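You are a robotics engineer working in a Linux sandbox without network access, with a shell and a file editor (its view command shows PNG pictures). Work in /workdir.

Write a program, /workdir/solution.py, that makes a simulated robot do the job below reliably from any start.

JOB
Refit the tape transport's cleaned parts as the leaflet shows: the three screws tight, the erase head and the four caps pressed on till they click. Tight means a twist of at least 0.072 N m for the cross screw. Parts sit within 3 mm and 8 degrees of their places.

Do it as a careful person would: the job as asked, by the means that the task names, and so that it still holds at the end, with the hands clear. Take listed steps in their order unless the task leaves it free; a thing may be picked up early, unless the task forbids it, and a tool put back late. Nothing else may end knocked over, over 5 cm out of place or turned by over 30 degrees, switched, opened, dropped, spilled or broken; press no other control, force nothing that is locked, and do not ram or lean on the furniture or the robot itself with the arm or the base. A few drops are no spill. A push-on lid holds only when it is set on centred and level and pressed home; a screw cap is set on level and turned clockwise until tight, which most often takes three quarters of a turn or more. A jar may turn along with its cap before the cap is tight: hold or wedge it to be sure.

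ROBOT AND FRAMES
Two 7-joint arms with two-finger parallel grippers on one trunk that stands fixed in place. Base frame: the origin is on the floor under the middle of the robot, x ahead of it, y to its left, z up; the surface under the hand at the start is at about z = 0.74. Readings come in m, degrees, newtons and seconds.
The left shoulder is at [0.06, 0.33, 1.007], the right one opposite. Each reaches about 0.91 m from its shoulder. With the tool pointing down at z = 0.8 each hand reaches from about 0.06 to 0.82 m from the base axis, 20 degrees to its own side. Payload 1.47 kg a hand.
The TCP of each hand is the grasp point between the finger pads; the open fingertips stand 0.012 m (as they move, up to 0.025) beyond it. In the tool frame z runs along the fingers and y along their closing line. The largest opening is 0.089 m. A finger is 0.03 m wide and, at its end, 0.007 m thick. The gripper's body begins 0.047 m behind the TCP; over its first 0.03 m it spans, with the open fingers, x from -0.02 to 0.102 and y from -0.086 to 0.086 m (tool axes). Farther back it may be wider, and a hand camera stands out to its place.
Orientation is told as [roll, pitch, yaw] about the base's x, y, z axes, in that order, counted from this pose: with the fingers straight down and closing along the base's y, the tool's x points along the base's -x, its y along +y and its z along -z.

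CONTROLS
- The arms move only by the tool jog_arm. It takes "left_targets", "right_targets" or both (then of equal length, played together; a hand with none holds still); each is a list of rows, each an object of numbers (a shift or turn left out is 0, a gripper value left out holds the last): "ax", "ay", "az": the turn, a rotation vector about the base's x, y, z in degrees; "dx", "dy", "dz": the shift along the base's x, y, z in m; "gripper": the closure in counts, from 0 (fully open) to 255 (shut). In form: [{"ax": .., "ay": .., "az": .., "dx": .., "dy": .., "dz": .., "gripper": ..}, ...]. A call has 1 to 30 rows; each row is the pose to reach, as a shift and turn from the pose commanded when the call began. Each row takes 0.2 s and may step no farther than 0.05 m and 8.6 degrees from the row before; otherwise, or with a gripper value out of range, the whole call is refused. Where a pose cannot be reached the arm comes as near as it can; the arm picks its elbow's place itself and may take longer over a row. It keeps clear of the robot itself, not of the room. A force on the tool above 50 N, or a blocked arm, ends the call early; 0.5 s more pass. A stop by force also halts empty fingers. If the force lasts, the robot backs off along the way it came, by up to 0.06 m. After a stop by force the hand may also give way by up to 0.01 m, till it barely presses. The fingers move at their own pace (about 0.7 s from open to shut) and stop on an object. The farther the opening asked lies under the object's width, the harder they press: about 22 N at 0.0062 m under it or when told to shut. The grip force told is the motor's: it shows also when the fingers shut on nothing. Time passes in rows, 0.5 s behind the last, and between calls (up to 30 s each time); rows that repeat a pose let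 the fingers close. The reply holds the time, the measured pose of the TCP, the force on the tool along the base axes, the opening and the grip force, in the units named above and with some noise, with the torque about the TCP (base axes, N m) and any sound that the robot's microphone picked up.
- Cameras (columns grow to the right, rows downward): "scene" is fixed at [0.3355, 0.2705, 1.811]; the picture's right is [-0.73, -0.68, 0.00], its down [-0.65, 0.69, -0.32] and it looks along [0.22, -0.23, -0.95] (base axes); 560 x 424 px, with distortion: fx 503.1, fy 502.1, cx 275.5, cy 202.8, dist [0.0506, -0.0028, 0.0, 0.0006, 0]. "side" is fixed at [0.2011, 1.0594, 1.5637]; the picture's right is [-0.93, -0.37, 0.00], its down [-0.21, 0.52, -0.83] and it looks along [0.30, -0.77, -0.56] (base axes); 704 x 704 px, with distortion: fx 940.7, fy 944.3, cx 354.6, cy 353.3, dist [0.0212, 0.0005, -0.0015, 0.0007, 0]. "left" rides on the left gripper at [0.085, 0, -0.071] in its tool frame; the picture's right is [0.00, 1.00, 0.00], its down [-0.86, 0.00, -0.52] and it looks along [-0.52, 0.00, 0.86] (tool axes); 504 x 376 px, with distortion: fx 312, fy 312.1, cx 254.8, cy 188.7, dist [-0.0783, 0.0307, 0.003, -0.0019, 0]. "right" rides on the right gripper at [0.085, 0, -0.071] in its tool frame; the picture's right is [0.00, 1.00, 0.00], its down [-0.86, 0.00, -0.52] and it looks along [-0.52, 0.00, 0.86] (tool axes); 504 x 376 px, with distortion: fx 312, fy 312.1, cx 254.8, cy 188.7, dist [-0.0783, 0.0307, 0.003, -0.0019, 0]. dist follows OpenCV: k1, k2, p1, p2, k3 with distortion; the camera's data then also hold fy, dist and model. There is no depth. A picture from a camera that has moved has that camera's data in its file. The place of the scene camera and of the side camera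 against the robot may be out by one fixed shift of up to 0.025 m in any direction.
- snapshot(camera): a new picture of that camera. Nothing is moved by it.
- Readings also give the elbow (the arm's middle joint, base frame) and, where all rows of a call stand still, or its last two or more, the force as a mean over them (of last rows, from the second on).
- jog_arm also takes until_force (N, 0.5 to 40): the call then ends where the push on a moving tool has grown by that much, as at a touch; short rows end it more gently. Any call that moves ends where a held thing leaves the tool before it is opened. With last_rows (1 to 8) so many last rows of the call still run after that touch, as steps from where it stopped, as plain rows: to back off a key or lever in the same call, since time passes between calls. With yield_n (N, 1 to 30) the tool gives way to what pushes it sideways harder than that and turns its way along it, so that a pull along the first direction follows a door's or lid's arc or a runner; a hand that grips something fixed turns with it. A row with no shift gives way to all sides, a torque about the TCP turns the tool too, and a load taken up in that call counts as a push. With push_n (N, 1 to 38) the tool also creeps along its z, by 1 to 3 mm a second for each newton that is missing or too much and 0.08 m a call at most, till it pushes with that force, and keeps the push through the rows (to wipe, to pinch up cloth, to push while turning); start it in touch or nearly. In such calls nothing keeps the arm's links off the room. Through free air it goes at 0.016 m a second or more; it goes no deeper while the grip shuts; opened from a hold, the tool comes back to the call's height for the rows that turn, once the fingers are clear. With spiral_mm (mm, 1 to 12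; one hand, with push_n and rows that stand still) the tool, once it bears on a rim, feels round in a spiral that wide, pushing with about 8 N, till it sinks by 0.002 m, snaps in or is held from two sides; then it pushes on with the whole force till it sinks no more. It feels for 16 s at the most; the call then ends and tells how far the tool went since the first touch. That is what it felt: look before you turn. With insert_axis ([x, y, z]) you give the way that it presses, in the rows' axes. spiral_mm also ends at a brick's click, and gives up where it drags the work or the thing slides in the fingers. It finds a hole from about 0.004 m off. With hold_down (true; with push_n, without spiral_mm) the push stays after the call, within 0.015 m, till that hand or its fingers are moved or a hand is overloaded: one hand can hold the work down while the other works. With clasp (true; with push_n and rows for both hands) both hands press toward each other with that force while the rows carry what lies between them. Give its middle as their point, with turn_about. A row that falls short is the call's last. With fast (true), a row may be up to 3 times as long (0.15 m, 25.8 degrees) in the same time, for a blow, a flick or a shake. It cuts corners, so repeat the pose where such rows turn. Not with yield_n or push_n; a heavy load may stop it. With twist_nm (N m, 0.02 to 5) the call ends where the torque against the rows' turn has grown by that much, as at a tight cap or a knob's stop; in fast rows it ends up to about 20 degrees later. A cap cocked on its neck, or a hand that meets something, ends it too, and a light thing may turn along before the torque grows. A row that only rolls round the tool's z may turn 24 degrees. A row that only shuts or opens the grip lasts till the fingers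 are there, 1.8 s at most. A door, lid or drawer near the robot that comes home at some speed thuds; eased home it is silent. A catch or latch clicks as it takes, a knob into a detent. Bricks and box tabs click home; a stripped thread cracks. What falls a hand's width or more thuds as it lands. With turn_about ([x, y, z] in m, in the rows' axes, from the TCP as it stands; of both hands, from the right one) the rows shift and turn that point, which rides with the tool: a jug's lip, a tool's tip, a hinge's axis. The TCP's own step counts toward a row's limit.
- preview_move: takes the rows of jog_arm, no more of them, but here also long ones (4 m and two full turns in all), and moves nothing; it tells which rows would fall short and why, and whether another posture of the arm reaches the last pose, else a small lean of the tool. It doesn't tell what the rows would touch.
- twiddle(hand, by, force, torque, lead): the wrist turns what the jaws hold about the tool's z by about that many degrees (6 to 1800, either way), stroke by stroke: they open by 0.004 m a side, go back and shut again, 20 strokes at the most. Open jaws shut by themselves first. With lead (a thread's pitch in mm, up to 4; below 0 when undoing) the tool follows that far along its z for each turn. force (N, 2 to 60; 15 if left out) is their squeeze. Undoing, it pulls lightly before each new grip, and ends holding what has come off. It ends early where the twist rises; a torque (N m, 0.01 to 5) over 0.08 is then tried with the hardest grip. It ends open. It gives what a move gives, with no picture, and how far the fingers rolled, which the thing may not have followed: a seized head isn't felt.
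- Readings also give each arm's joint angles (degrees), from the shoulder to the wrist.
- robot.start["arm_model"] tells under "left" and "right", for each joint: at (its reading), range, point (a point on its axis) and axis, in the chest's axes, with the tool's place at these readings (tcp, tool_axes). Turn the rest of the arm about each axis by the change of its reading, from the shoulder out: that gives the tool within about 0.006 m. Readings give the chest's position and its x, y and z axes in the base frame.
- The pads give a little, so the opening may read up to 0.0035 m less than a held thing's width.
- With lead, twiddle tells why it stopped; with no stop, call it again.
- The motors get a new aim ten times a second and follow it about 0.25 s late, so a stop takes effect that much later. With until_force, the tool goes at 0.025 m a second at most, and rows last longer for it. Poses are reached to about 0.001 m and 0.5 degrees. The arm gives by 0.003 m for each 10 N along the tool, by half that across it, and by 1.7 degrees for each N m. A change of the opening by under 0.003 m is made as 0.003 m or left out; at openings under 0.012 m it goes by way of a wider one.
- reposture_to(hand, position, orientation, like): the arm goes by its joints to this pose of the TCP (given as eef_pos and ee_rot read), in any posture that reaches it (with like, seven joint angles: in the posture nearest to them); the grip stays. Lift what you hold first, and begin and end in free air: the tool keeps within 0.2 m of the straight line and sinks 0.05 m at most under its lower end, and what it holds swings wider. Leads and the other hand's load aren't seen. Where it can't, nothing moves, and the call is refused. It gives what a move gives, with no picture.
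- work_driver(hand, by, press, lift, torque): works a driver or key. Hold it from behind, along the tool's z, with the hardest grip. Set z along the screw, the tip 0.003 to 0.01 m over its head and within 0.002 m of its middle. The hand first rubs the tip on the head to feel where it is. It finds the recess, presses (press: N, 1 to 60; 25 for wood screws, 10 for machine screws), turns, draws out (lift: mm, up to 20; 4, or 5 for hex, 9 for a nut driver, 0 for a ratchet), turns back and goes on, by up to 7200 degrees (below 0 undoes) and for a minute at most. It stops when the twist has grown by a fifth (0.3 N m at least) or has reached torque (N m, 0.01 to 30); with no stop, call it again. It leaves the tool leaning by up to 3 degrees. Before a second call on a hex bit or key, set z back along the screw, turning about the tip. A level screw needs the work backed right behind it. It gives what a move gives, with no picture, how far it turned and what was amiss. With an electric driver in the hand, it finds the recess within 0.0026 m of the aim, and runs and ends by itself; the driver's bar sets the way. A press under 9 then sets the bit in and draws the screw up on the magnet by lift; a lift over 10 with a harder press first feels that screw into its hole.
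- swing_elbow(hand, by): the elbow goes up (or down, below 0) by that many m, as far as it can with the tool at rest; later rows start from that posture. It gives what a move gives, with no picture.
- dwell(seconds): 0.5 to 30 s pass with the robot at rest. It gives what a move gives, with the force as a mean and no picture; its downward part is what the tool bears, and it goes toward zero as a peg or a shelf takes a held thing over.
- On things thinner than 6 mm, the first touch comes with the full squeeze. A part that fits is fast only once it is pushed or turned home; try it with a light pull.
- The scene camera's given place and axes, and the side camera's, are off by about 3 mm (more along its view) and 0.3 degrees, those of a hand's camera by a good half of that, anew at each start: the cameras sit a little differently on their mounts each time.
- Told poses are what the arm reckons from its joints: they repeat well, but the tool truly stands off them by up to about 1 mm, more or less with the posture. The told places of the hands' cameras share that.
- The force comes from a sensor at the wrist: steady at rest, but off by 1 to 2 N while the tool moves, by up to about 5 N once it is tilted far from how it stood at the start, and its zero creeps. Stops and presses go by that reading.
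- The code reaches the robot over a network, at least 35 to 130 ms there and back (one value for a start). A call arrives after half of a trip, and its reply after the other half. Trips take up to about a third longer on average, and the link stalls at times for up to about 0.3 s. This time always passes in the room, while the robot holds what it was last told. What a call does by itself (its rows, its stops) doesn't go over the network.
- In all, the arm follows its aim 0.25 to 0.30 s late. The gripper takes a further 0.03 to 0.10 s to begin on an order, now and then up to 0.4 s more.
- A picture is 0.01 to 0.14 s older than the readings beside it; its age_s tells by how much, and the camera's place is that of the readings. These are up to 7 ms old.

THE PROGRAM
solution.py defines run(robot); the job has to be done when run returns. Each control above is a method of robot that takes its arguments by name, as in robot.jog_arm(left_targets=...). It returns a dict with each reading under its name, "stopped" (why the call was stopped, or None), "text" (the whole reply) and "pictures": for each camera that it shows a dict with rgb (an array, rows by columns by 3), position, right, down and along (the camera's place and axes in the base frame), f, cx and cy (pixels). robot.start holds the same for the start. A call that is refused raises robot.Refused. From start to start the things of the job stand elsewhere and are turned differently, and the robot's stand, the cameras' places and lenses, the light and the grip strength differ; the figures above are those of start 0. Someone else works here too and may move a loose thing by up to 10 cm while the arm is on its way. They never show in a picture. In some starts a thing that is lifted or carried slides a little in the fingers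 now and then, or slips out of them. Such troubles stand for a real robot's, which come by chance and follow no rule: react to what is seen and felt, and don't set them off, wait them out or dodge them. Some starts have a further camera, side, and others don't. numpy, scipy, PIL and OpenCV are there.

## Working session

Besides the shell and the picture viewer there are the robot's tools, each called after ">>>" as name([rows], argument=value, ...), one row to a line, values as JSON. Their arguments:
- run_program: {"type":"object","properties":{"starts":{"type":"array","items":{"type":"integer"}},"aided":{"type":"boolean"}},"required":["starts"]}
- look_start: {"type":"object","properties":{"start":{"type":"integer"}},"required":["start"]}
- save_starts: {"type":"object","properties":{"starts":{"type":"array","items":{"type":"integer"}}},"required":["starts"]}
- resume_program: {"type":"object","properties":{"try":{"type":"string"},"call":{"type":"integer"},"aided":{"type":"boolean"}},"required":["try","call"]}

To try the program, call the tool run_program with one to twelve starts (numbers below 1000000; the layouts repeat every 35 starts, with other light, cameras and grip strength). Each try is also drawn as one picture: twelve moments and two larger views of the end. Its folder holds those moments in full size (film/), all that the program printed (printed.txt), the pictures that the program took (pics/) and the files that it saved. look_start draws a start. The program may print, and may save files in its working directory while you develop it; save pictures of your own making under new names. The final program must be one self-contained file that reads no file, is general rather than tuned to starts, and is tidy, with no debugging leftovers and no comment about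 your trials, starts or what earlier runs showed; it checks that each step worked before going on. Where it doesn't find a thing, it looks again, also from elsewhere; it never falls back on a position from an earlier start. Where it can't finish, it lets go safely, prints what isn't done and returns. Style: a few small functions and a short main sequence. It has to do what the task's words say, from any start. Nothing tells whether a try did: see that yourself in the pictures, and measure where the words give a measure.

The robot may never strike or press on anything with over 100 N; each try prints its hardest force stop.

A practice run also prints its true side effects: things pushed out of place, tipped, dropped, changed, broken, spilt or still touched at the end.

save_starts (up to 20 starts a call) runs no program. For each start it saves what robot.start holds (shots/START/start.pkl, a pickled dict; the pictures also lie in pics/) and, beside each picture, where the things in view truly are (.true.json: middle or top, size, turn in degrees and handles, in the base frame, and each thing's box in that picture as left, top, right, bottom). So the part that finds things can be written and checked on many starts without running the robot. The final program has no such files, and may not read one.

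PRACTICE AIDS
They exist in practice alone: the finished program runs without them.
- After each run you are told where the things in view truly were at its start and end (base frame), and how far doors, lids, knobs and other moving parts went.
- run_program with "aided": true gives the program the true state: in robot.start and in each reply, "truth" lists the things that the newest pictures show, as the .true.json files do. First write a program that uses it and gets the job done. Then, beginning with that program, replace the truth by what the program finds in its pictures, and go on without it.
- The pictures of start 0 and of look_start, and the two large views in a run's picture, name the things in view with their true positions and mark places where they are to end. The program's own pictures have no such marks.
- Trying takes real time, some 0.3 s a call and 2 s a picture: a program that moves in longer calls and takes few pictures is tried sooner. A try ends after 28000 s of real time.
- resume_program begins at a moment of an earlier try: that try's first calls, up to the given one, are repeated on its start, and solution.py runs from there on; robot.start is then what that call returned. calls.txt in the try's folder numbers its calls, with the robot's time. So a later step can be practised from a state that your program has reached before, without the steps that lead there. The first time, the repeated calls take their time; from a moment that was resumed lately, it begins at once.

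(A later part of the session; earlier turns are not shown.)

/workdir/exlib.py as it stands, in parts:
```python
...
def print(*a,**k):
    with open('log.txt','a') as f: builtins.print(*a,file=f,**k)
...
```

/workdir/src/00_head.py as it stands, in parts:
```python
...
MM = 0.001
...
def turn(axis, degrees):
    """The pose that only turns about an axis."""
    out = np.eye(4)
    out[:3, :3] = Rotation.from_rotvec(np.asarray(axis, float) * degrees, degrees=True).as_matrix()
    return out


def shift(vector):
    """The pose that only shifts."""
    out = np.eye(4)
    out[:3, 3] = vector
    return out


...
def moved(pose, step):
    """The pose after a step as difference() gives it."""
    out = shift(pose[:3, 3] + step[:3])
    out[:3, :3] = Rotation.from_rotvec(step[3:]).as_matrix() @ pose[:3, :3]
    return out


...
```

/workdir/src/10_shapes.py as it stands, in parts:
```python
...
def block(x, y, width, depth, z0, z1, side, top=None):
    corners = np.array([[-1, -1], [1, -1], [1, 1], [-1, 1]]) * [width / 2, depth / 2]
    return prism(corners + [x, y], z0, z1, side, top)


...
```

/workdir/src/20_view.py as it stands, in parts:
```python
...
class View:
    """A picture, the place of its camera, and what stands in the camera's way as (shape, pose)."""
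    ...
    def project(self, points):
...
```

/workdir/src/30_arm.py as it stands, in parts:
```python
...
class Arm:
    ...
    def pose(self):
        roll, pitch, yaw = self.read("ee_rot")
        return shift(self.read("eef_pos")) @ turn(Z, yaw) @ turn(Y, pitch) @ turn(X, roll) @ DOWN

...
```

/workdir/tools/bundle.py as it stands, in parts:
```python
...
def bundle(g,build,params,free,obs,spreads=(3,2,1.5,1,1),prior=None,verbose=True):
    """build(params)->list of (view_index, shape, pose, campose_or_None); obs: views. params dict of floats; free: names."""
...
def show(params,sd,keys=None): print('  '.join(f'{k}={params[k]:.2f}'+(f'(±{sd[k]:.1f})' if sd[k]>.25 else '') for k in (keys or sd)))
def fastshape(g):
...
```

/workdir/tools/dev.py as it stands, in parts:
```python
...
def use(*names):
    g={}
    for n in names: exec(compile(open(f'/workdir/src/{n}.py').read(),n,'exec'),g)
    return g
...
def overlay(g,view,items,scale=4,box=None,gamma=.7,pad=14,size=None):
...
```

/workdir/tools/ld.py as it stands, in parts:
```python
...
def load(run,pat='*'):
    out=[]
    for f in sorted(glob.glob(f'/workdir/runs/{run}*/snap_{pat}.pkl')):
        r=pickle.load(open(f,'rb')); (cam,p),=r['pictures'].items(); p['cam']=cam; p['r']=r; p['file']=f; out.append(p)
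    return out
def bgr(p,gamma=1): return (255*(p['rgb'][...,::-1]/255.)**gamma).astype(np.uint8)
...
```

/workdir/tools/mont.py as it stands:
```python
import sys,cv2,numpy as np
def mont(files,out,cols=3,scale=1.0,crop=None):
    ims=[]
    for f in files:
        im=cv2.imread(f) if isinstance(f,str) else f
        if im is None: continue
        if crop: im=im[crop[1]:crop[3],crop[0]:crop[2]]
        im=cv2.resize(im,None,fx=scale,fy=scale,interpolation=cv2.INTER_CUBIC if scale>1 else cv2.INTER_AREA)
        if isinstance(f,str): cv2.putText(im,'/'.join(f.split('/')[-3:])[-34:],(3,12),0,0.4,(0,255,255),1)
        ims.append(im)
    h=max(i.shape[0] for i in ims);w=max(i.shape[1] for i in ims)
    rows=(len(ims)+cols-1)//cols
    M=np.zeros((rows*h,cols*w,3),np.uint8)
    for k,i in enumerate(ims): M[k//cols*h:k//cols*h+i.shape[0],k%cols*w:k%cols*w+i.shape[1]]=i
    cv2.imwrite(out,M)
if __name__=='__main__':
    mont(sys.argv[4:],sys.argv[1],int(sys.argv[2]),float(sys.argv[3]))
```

View /workdir/v/b.png

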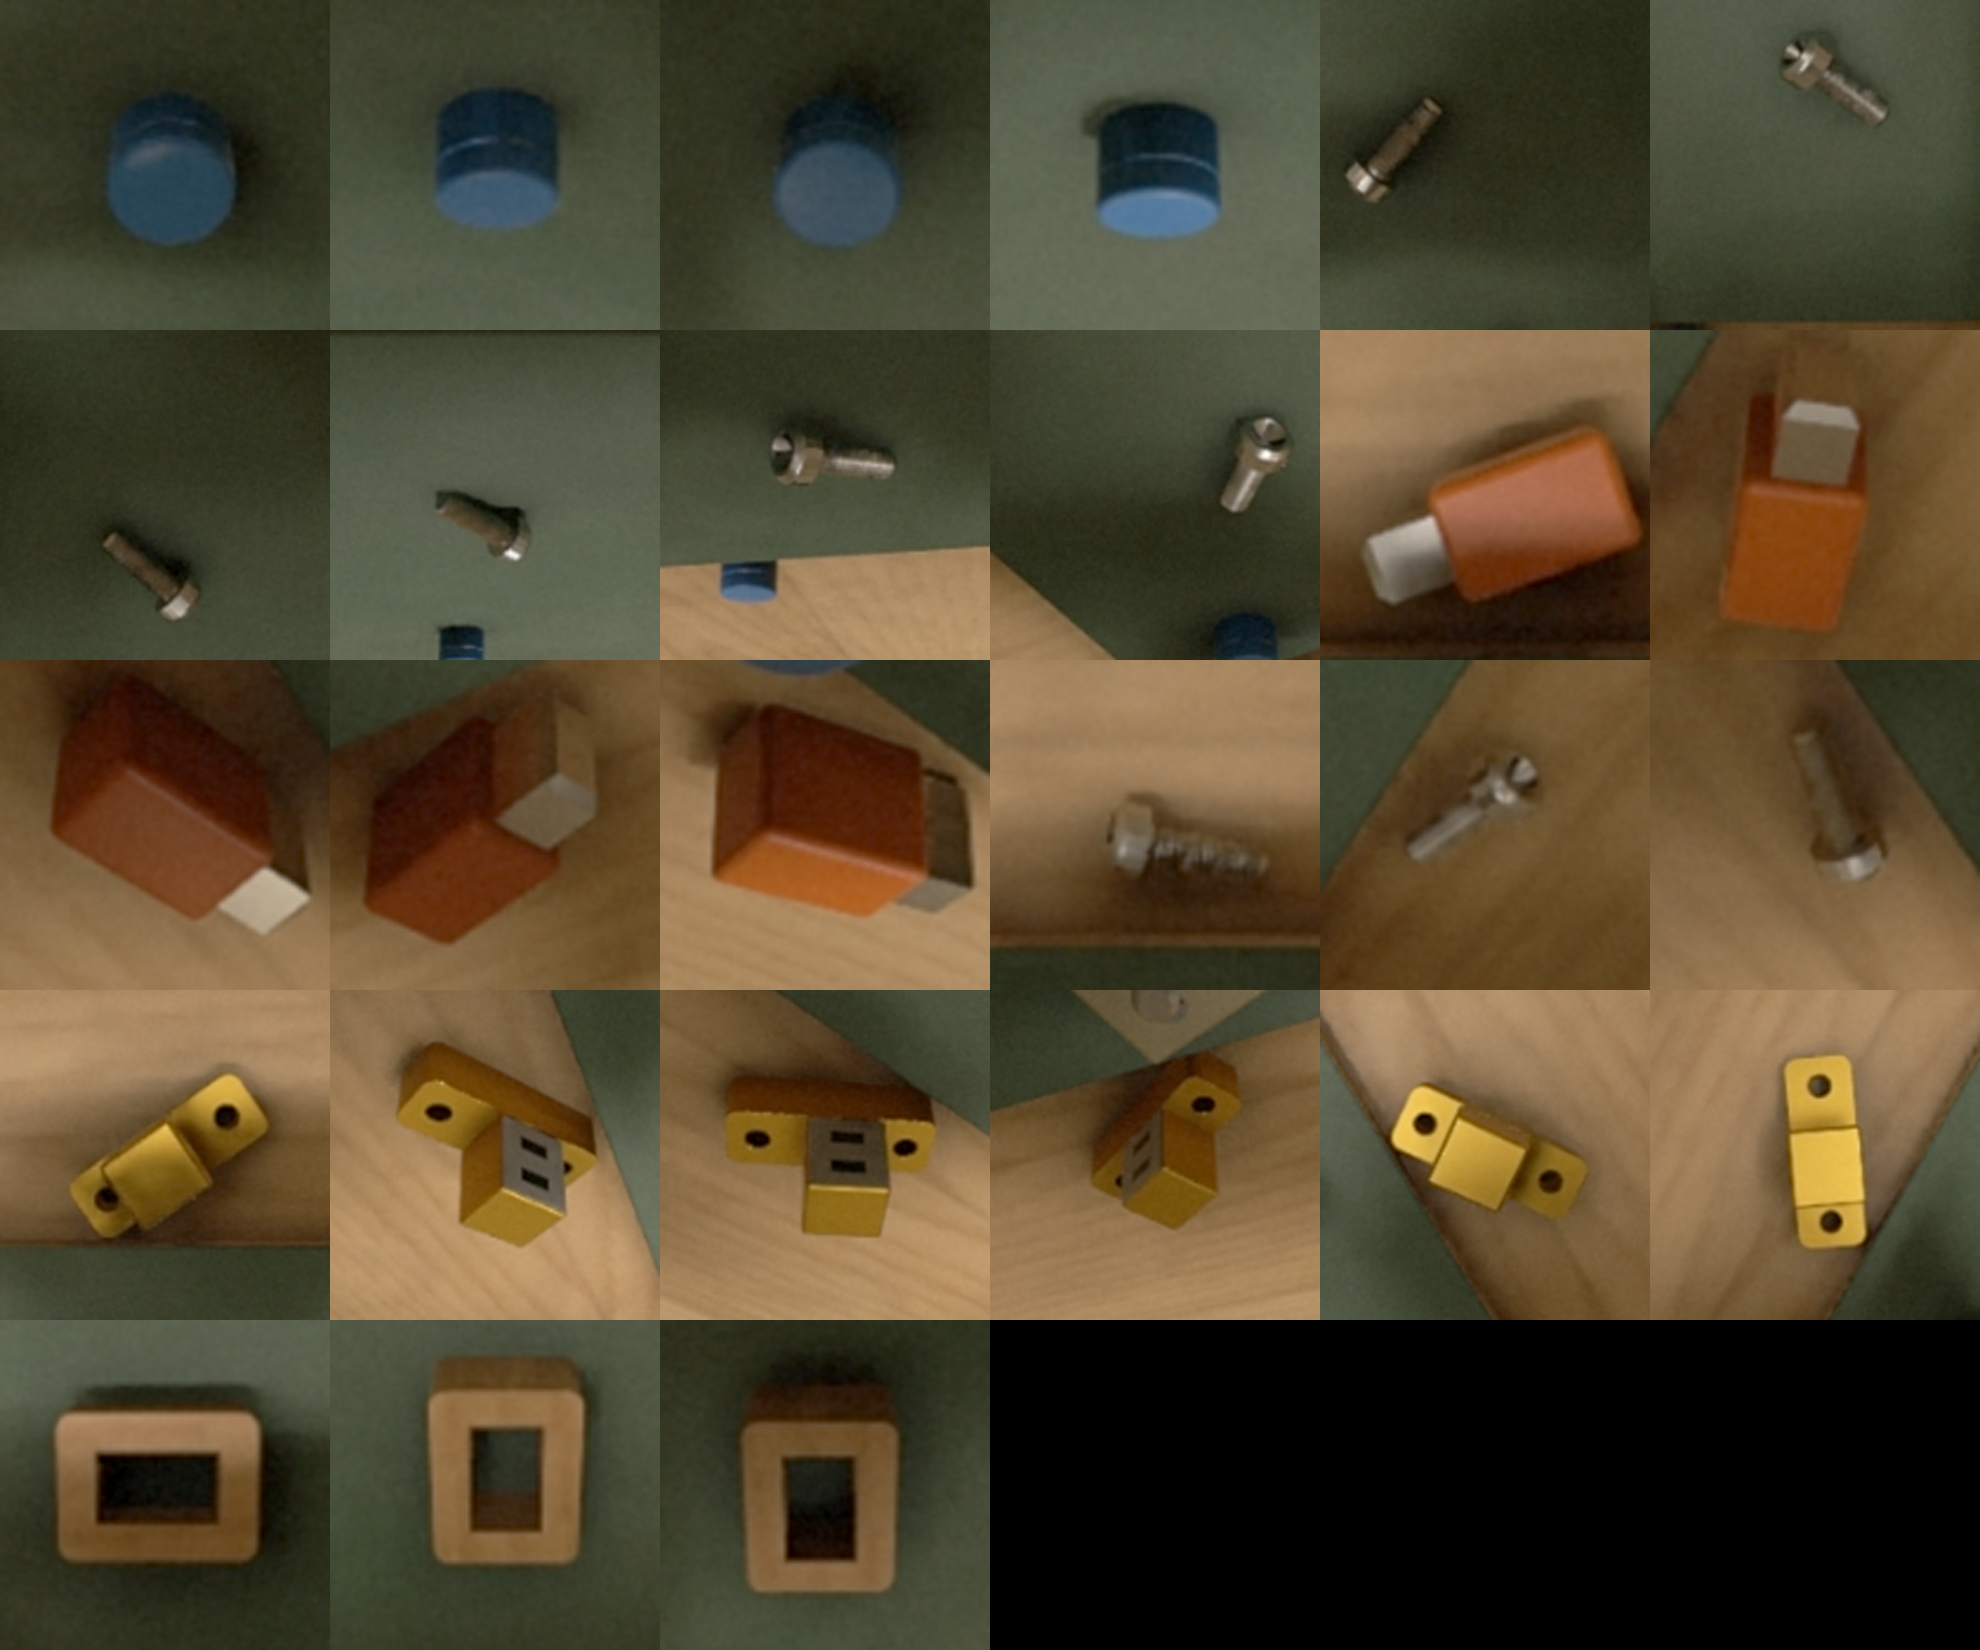

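View /workdir/v/c.png

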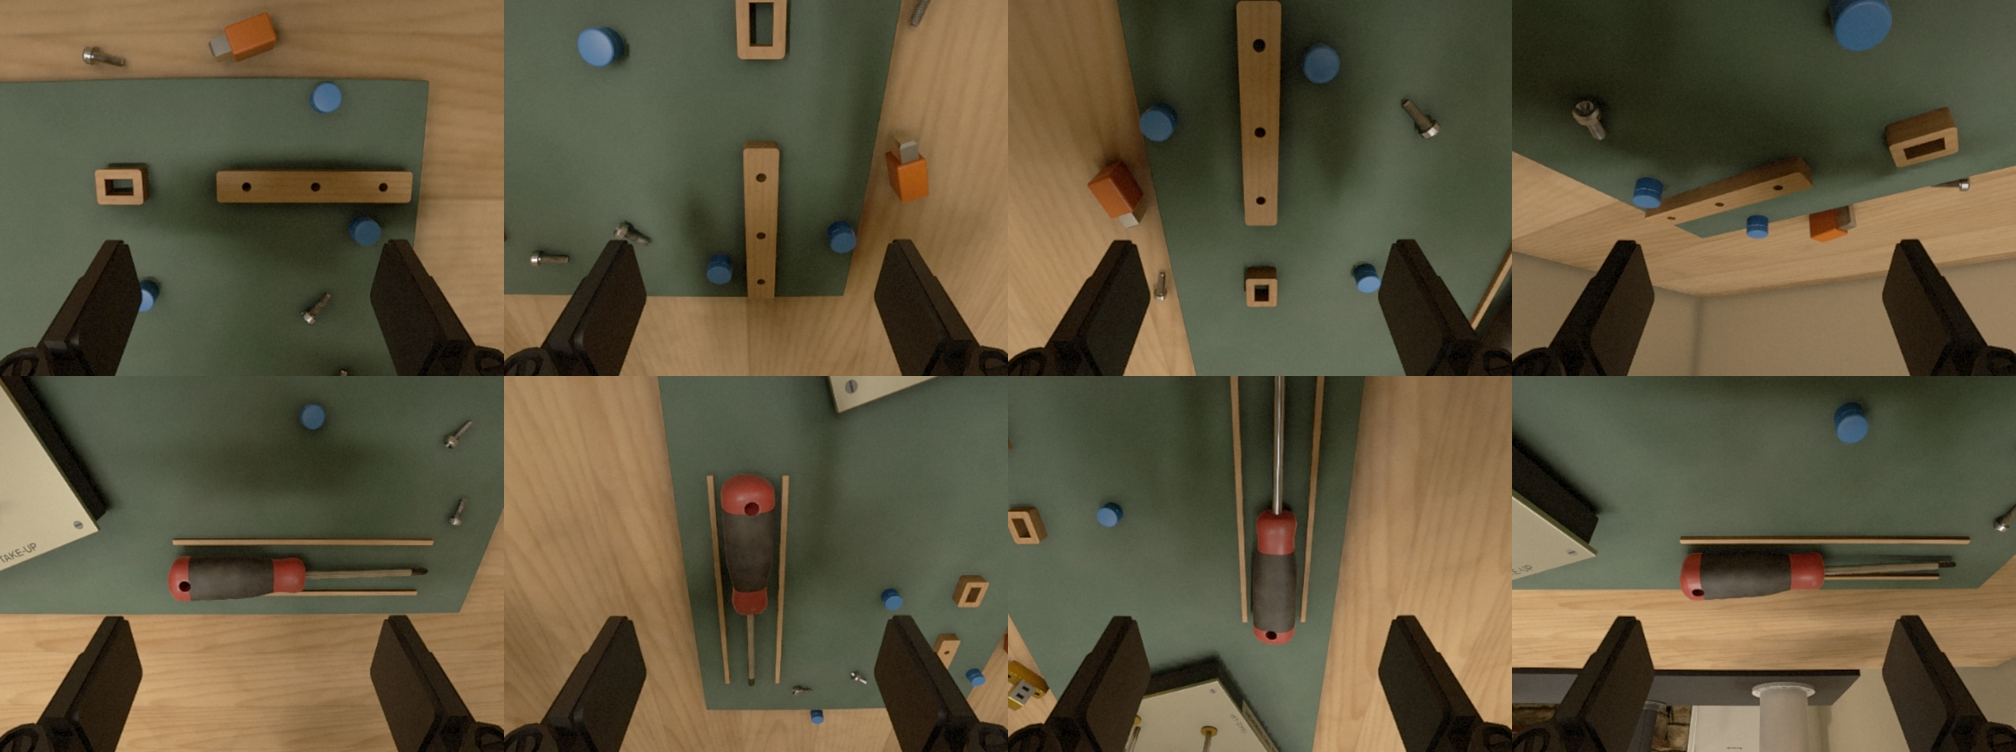

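```bash
cd /workdir; sed -n 50,70p runs/008_start0/log.txt | cut -c1-400; for s in 6 7 8; do sed -n '/10mm down/,$p' runs/006_start$s/log.txt | cut -c1-60; done
```

```text
right_joint angles: [32.1, 68.4, -20.2, 40.8, -11.9, 69.3, 88.9]
right_elbow: [0.316, -0.191, 1.069]
right joints allow a turn about the tool's z of: [90.0, -270.0]
chest position: [-0.0001, 0.0001, 1.0069]
chest axes: [[1.0, 0.0, 0.0001], [0.0, 1.0, -0.0001], [-0.0001, 0.0001, 1.0]]
driver right 195.9 err [0. 0. 0.] [0. 0. 0.] pos [ 0.5784 -0.3014  0.8901] q [  8.  14.  -5. 113.   1.  53.   2.] [  3.  14.   0. 113.  -0.  53.   3.] F [-0.1  0.4  0.3] T [-0.07  0.    0.  ] w 0.0888 0.1 None
t: 195.9
left_eef_pos: [0.3706, 0.3795, 1.0496]
left_ee_rot: [0.1, -0.1, 179.9]
left_contact_force: [0.1, 0.1, 0.3]
left_wrist_torque: [-0.02, 0.02, 0.0]
left_width: 0.0888
left_finger_force: 0.0
left_joint angles: [-8.3, -32.3, -0.6, 132.8, -0.3, 79.6, -8.8]
left_elbow: [-0.0511, 0.314, 1.283]
right_eef_pos: [0.5784, -0.3014, 0.8901]
right_ee_rot: [0.3, 0.1, -179.8]
right_contact_force: [-0.1, 0.4, 0.3]
right_wrist_torque: [-0.07, 0.0, 0.0]
right_width: 0.0888
right_finger_force: 0.1
10mm down until
right 49.1 err [-0.5 -0.1  0.1] [0.1 0.1 0.1] [ 1.5 53.9  2.
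right 50.7 err [-0.4 -0.2  0.1] [0.1 0.1 0.1] [ 1.5 53.5  2.
right 52.4 err [ 0.  -0.5 -0.3] [0.1 0.1 0.1] [ 1.4 53.4  2.
right 54.0 err [-0.3 -0.5  0.3] [0.1 0.1 0.1] [ 1.4 53.4  2.
lateral
right 55.2 err [-0.5 -0.1  0. ] [0.  0.  0.1] [ 6.3 55.6  2.
right 56.4 err [-0.6  0.1 -0.1] [0.1 0.1 0.1] [ 6.3 55.6  2.
right 57.6 err [ 0.1 -0.1  0.4] [0.1 0.  0.1] [11.4 62.6  2.
right 58.7 err [-0.2 -0.1 -0.1] [0.1 0.1 0.1] [11.4 62.5  2.
right 60.0 err [ -2.1 -40.6  -0.2] [0.1 0.1 0.1] [13.3 70.1 
right 61.1 err [ -2.  -40.7  -0.1] [0.1 0.1 0.1] [13.3 70.1 
right 61.9 err [ -3.9 -91.4  -0.8] [0.1 0.  0.1] [14.1 66.9 
right 63.0 err [ -3.9 -91.1  -0.7] [0.1 0.  0.1] [14.1 66.9 
67.93282151222229
10mm down until
right 51.7 err [-0.2  0.  -0.4] [ 0.1  0.1 -0. ] [ 2.1 53.9 
right 53.4 err [ 0.  -0.1  0. ] [ 0.1  0.1 -0. ] [ 2.1 53.5 
right 55.0 err [0.2 0.2 0.6] [ 0.1  0.1 -0. ] [ 2.1 53.5  0.
right 56.7 err [-0.1  0.3 -0.4] [ 0.1  0.1 -0. ] [ 2.1 53.4 
lateral
right 58.0 err [ 0.   0.1 -0.1] [0. 0. 0.] [ 6.9 55.7  1.1 4
right 59.1 err [-0.2  0.2  0.1] [ 0.1  0.1 -0. ] [ 6.9 55.7 
right 60.4 err [ 0.1 -0.2  0.2] [0. 0. 0.] [11.8 62.4  1.3 3
right 61.5 err [-0.3  0.2  0.2] [ 0.1  0.1 -0. ] [11.8 62.5 
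right 62.6 err [ -1.5 -40.   -0.8] [ 0.  -0.1  0.1] [13.5 66
right 63.8 err [ -1.4 -40.2  -0.6] [ 0.1 -0.1  0.1] [13.5 66
right 64.7 err [ -2.8 -93.9  -0.6] [ 0.  -0.1  0. ] [14.2 66
right 65.9 err [ -2.7 -93.8  -0.3] [ 0.1 -0.2  0. ] [14.2 66
81.05852270126343
10mm down until
right 54.6 err [0.1 0.2 0.7] [ 0.1  0.1 -0.2] [ 2.  54.2  1.
right 56.3 err [-0.1  0.2  0. ] [ 0.1  0.1 -0.2] [ 2.  53.7 
right 58.0 err [-0.1  0.2 -0.1] [ 0.1  0.2 -0.2] [ 2.  53.5 
right 59.7 err [-0.3  0.3  0.1] [ 0.1  0.1 -0.2] [ 2.  53.5 
lateral
right 61.0 err [-0.2 -0.2  0.6] [ 0.   0.1 -0.2] [ 6.8 55.7 
right 62.2 err [-0.5 -0.3  0.2] [ 0.1  0.1 -0.2] [ 6.7 55.7 
right 63.4 err [-0.1 -0.7 -0.1] [ 0.   0.1 -0.3] [11.7 62.5 
right 64.6 err [-0.4 -0.3 -0.3] [ 0.1  0.1 -0.2] [11.7 62.5 
right 65.8 err [ -1.6 -41.   -0.2] [ 0.1 -0.  -0.2] [13.5 66
right 66.9 err [ -1.8 -41.   -0.5] [ 0.1 -0.  -0.2] [13.5 66
right 68.0 err [ -3.5 -91.1  -0.3] [ 0.1 -0.2  0. ] [14.4 66
right 69.2 err [ -3.4 -91.   -0.5] [ 0.1 -0.2  0. ] [14.5 66
80.20192694664001
```

```bash
cd /workdir
cat > fit/parts.py <<'E'
import sys; sys.path.insert(0,'/workdir/tools')
from bundle import *
import pickle,time,types,functools
g=use('00_head','10_shapes','20_view'); globals().update({k:g[k] for k in 'rod block prism shift turn X Y Z View apply inverse moved MM'.split()})
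F=fastshape(g); c=(0,0,0)
def small(v): return moved(np.eye(4),np.r_[np.array(v[:3])*MM,np.radians(v[3:])])
def shows(s,pts,border=3):
    uv=s.project(pts); u,v=uv.T
    return (u>3)&(u<500)&(v>3)&(v<372)&~((v>236)&(((u<150)&(u>100-(v-240)*1.0))|((u>364)&(u<412+(v-240)*1.0))))
def job(P,geo,solids,pose0,freepose=('x','y','yaw'),fixed=(),spreads=(4,3,2,1.5,1,1,.8),gap=1.03,size=330,pv=.3):
    V=[View(p) for p in P]; C0=[v.pose.copy() for v in V]
    for v in V: v.shows=types.MethodType(shows,v)
    p=dict(x=0,y=0,z=0,yaw=0,rx=0,ry=0); p.update(pose0); p.update(geo)
    for i in range(len(V)):
        for k in range(3): p['v%d_%d'%(i,k)]=0
    @functools.lru_cache(4)
    def shape(t): return F(solids(types.SimpleNamespace(**dict(zip(geo,t)))),edge_gap=gap)
    def build(p):
        sh=shape(tuple(p[k] for k in geo)); po=shift(np.array([p['x'],p['y'],p['z']])*MM)@turn(Z,p['yaw'])@turn(Y,p['ry'])@turn(X,p['rx'])
        return [(i,sh,po,shift(np.array([p['v%d_%d'%(i,k)] for k in range(3)])*MM)@C0[i]) for i in range(len(V))]
    prior={k:pv for k in p if k.startswith('v') and '_' in k}; prior.update(yaw=10)
    p,sd=bundle(g,build,p,list(freepose),V,spreads[:3],prior,False)
    free=list(freepose)+[k for k in geo if k not in fixed]+[k for k in prior if k!='yaw']
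    p,sd=bundle(g,build,p,free,V,spreads[2:],prior); show(p,sd,[k for k in free if k not in prior or k=='yaw'])
    it=build(p); return [overlay(g,V[i],[(it[i][1],it[i][2])],size=size) for i in range(len(V))]
if __name__=='__main__':
    L=lambda t:load('007_start0','*_'+t); R=lambda t:load('008_start0','*_'+t); I=[]
    I+=job(L('drum'),dict(R=29,h=12,r=5.3,hx=18,hr=2.7,by=17,bw=14,bd=14),lambda p:[rod(0,0,p.R,0,p.h,c),rod(0,0,p.r,p.h-1,p.h+.05,c)]+[s for k in(-1,1) for s in(rod(k*p.hx,0,p.hr,p.h-1,p.h+.05,c),block(0,k*p.by,p.bw,p.bd,p.h-1,p.h+.3,c))],dict(x=596,y=424,z=740,yaw=125))[:3]
    I+=job(L('idler'),dict(R=16,h=11,R2=12,h2=12,r=3.3),lambda p:[rod(0,0,p.R,0,p.h,c),rod(0,0,p.R2,1,p.h2,c),rod(0,0,p.r,5,p.h2+.05,c)],dict(x=605,y=317,z=748),('x','y'))[:3]
    I+=job(L('pinch'),dict(R=10.5,h=19,R2=5.5,h2=20,r=3.3),lambda p:[rod(0,0,p.R,0,p.h,c),rod(0,0,p.R2,1,p.h2,c),rod(0,0,p.r,5,p.h2+.05,c)],dict(x=555,y=257,z=748),('x','y'))[:3]
    I+=job(L('guide'),dict(R=8,h=22,R2=6.7,f=2,r=3.3),lambda p:[rod(0,0,p.R,0,p.f,c),rod(0,0,p.R2,1,p.h-1,c),rod(0,0,p.R,p.h-p.f,p.h,c),rod(0,0,p.r,5,p.h+.05,c)],dict(x=490,y=273,z=748),('x','y'))[:3]
    I+=job(L('washer'),dict(R=11,h=9,h0=7,r=3.5,w=30,d=8),lambda p:[rod(0,0,p.R,p.h0,p.h,c),rod(0,0,p.r,p.h0+.5,p.h+.05,c),block(0,0,p.w,p.d,0,p.h0,c)],dict(x=613,y=190,z=748),('x','y'))[:3]
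    reel=lambda p:[rod(0,0,p.R,0,p.h,c),rod(0,0,p.R2,1,p.h2,c),rod(0,0,p.r,5,p.h2+.05,c)]
    I+=job(L('supply'),dict(R=27,h=8,R2=9,h2=22,r=3.3),reel,dict(x=703,y=130,z=748),('x','y'))[:1]
    I+=job(L('takeup'),dict(R=27,h=8,R2=9,h2=22,r=3.3),reel,dict(x=735,y=245,z=748),('x','y'))[:2]
    I+=job(R('cap'),dict(R=7,h=11),lambda p:[rod(0,0,p.R,0,p.h,c)],dict(x=645,y=-337,z=748),('x','y'))[:3]
    I+=job(R('audio'),dict(w=46,d=16,h=12,tw=15,td=16,th=32,hx=17,hx2=16,hr=2.7),lambda p:[block(0,0,p.w,p.d,0,p.h,c),block(0,0,p.tw,p.td,1,p.th,c),rod(-p.hx,0,p.hr,1,p.h+.05,c),rod(p.hx2,0,p.hr,1,p.h+.05,c)],dict(x=784,y=-156,z=740,yaw=-55))[:5]
    I+=job(R('stand'),dict(w=24,d=18,h=10,iw=14.5,id=8.5),lambda p:[block(0,0,p.w,p.d,0,p.h,c),block(0,0,p.iw,p.id,1,p.h+.05,c)],dict(x=707,y=-331,z=748,yaw=90))[:1]
    I+=job(R('rack'),dict(w=96,d=16,h=12,hx=34,hr=2.3),lambda p:[block(0,0,p.w,p.d,0,p.h,c)]+[rod(k*p.hx,0,p.hr,1,p.h+.05,c) for k in(-1,0,1)],dict(x=707.5,y=-428,z=748,yaw=90))[:3]
    mont(I,'/workdir/v/a.png',6)
E
python fit/parts.py
```

```text
n 2241 mad 0.265 quality 0.332
x=596.78  y=423.78  yaw=125.35  R=28.43  h=12.95  r=5.31  hx=17.76  hr=2.87  by=16.79  bw=16.15  bd=12.12
n 1120 mad 0.37 quality 0.314
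x=605.39  y=315.59  R=15.76  h=11.75  R2=11.91  h2=12.79  r=3.13
n 751 mad 0.282 quality 0.358
x=556.17  y=257.02  R=10.25  h=20.25  R2=5.32  h2=21.24  r=3.14
n 637 mad 0.459 quality 0.306
x=491.32  y=272.49  R=7.94  h=22.91  R2=6.65  f=2.53  r=3.26
n 734 mad 0.481 quality 0.275
x=612.92  y=191.87  R=10.70  h=9.08  h0=8.26  r=3.55  w=28.56(±0.3)  d=8.43
n 1101 mad 0.209 quality 0.432
x=704.57  y=128.30  R=26.84  h=8.58  R2=9.55  h2=21.67  r=3.27
n 1112 mad 0.217 quality 0.472
x=736.80  y=243.48  R=26.87  h=8.73  R2=9.55  h2=21.86  r=3.25
n 320 mad 0.238 quality 0.499
x=645.49  y=-336.86  R=6.86  h=10.22
n 1801 mad 0.269 quality 0.434
x=784.54  y=-156.18  yaw=-54.98  w=45.84  d=16.05  h=11.45  tw=11.27  td=14.77  th=30.85  hx=16.96  hx2=16.06  hr=2.75
n 504 mad 0.148 quality 0.611
x=708.65  y=-329.97  yaw=90.11(±0.3)  w=24.22  d=18.15  h=9.19(±0.3)  iw=14.90  id=8.82
n 1408 mad 0.118 quality 0.624
x=708.90  y=-429.59  yaw=90.14  w=100.20  d=16.11  h=8.65  hx=35.05  hr=2.35
```

View /workdir/v/a.png

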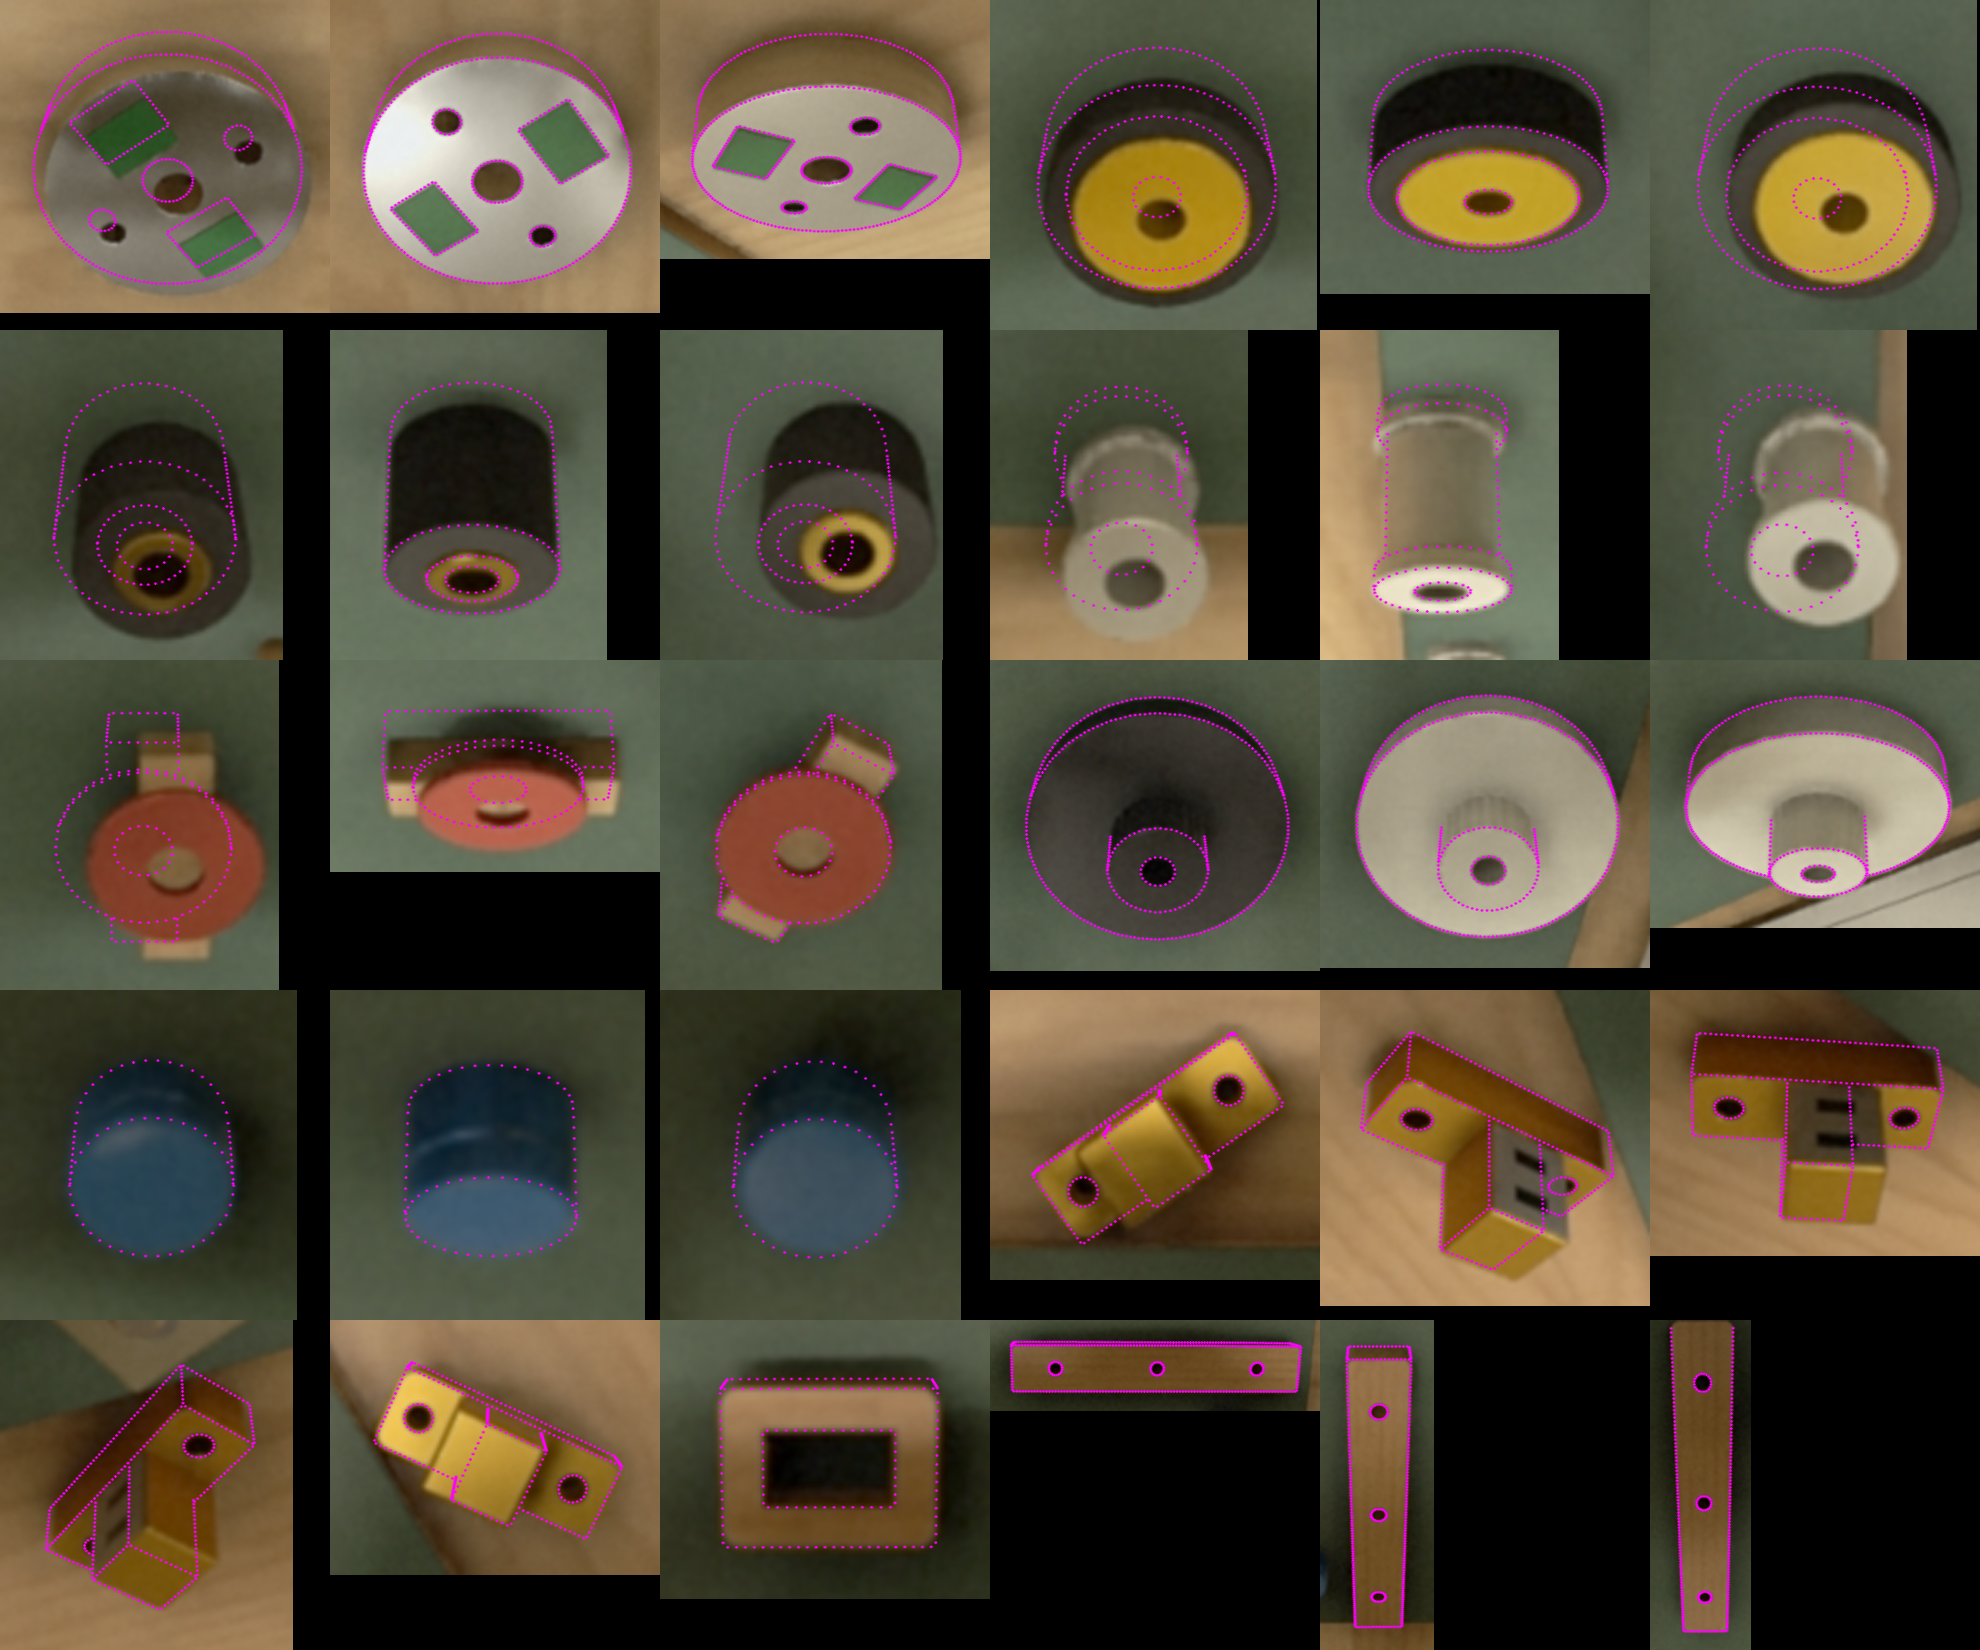

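```bash
cd /workdir; cat > /tmp/a.py <<'E'
import sys; sys.path.insert(0,'tools')
from dev import *
P=load('008_start0','*ownR')+load('007_start0','*ownL')
print([p['r']['width'] for p in P])
mont([bgr(P[i],.45)[196:] for i in (0,2,3,5,6,11)],'v/a.png',2,2)
P=load('004_start0','*fing')
mont([bgr(p,.5) for p in P],'v/b.png',4,1)
E
python /tmp/a.py
```

```text
[0.0888, 0.06, 0.04, 0.02, 0.0099, 0.0, 0.0888, 0.06, 0.04, 0.02, 0.0099, 0.0]
```

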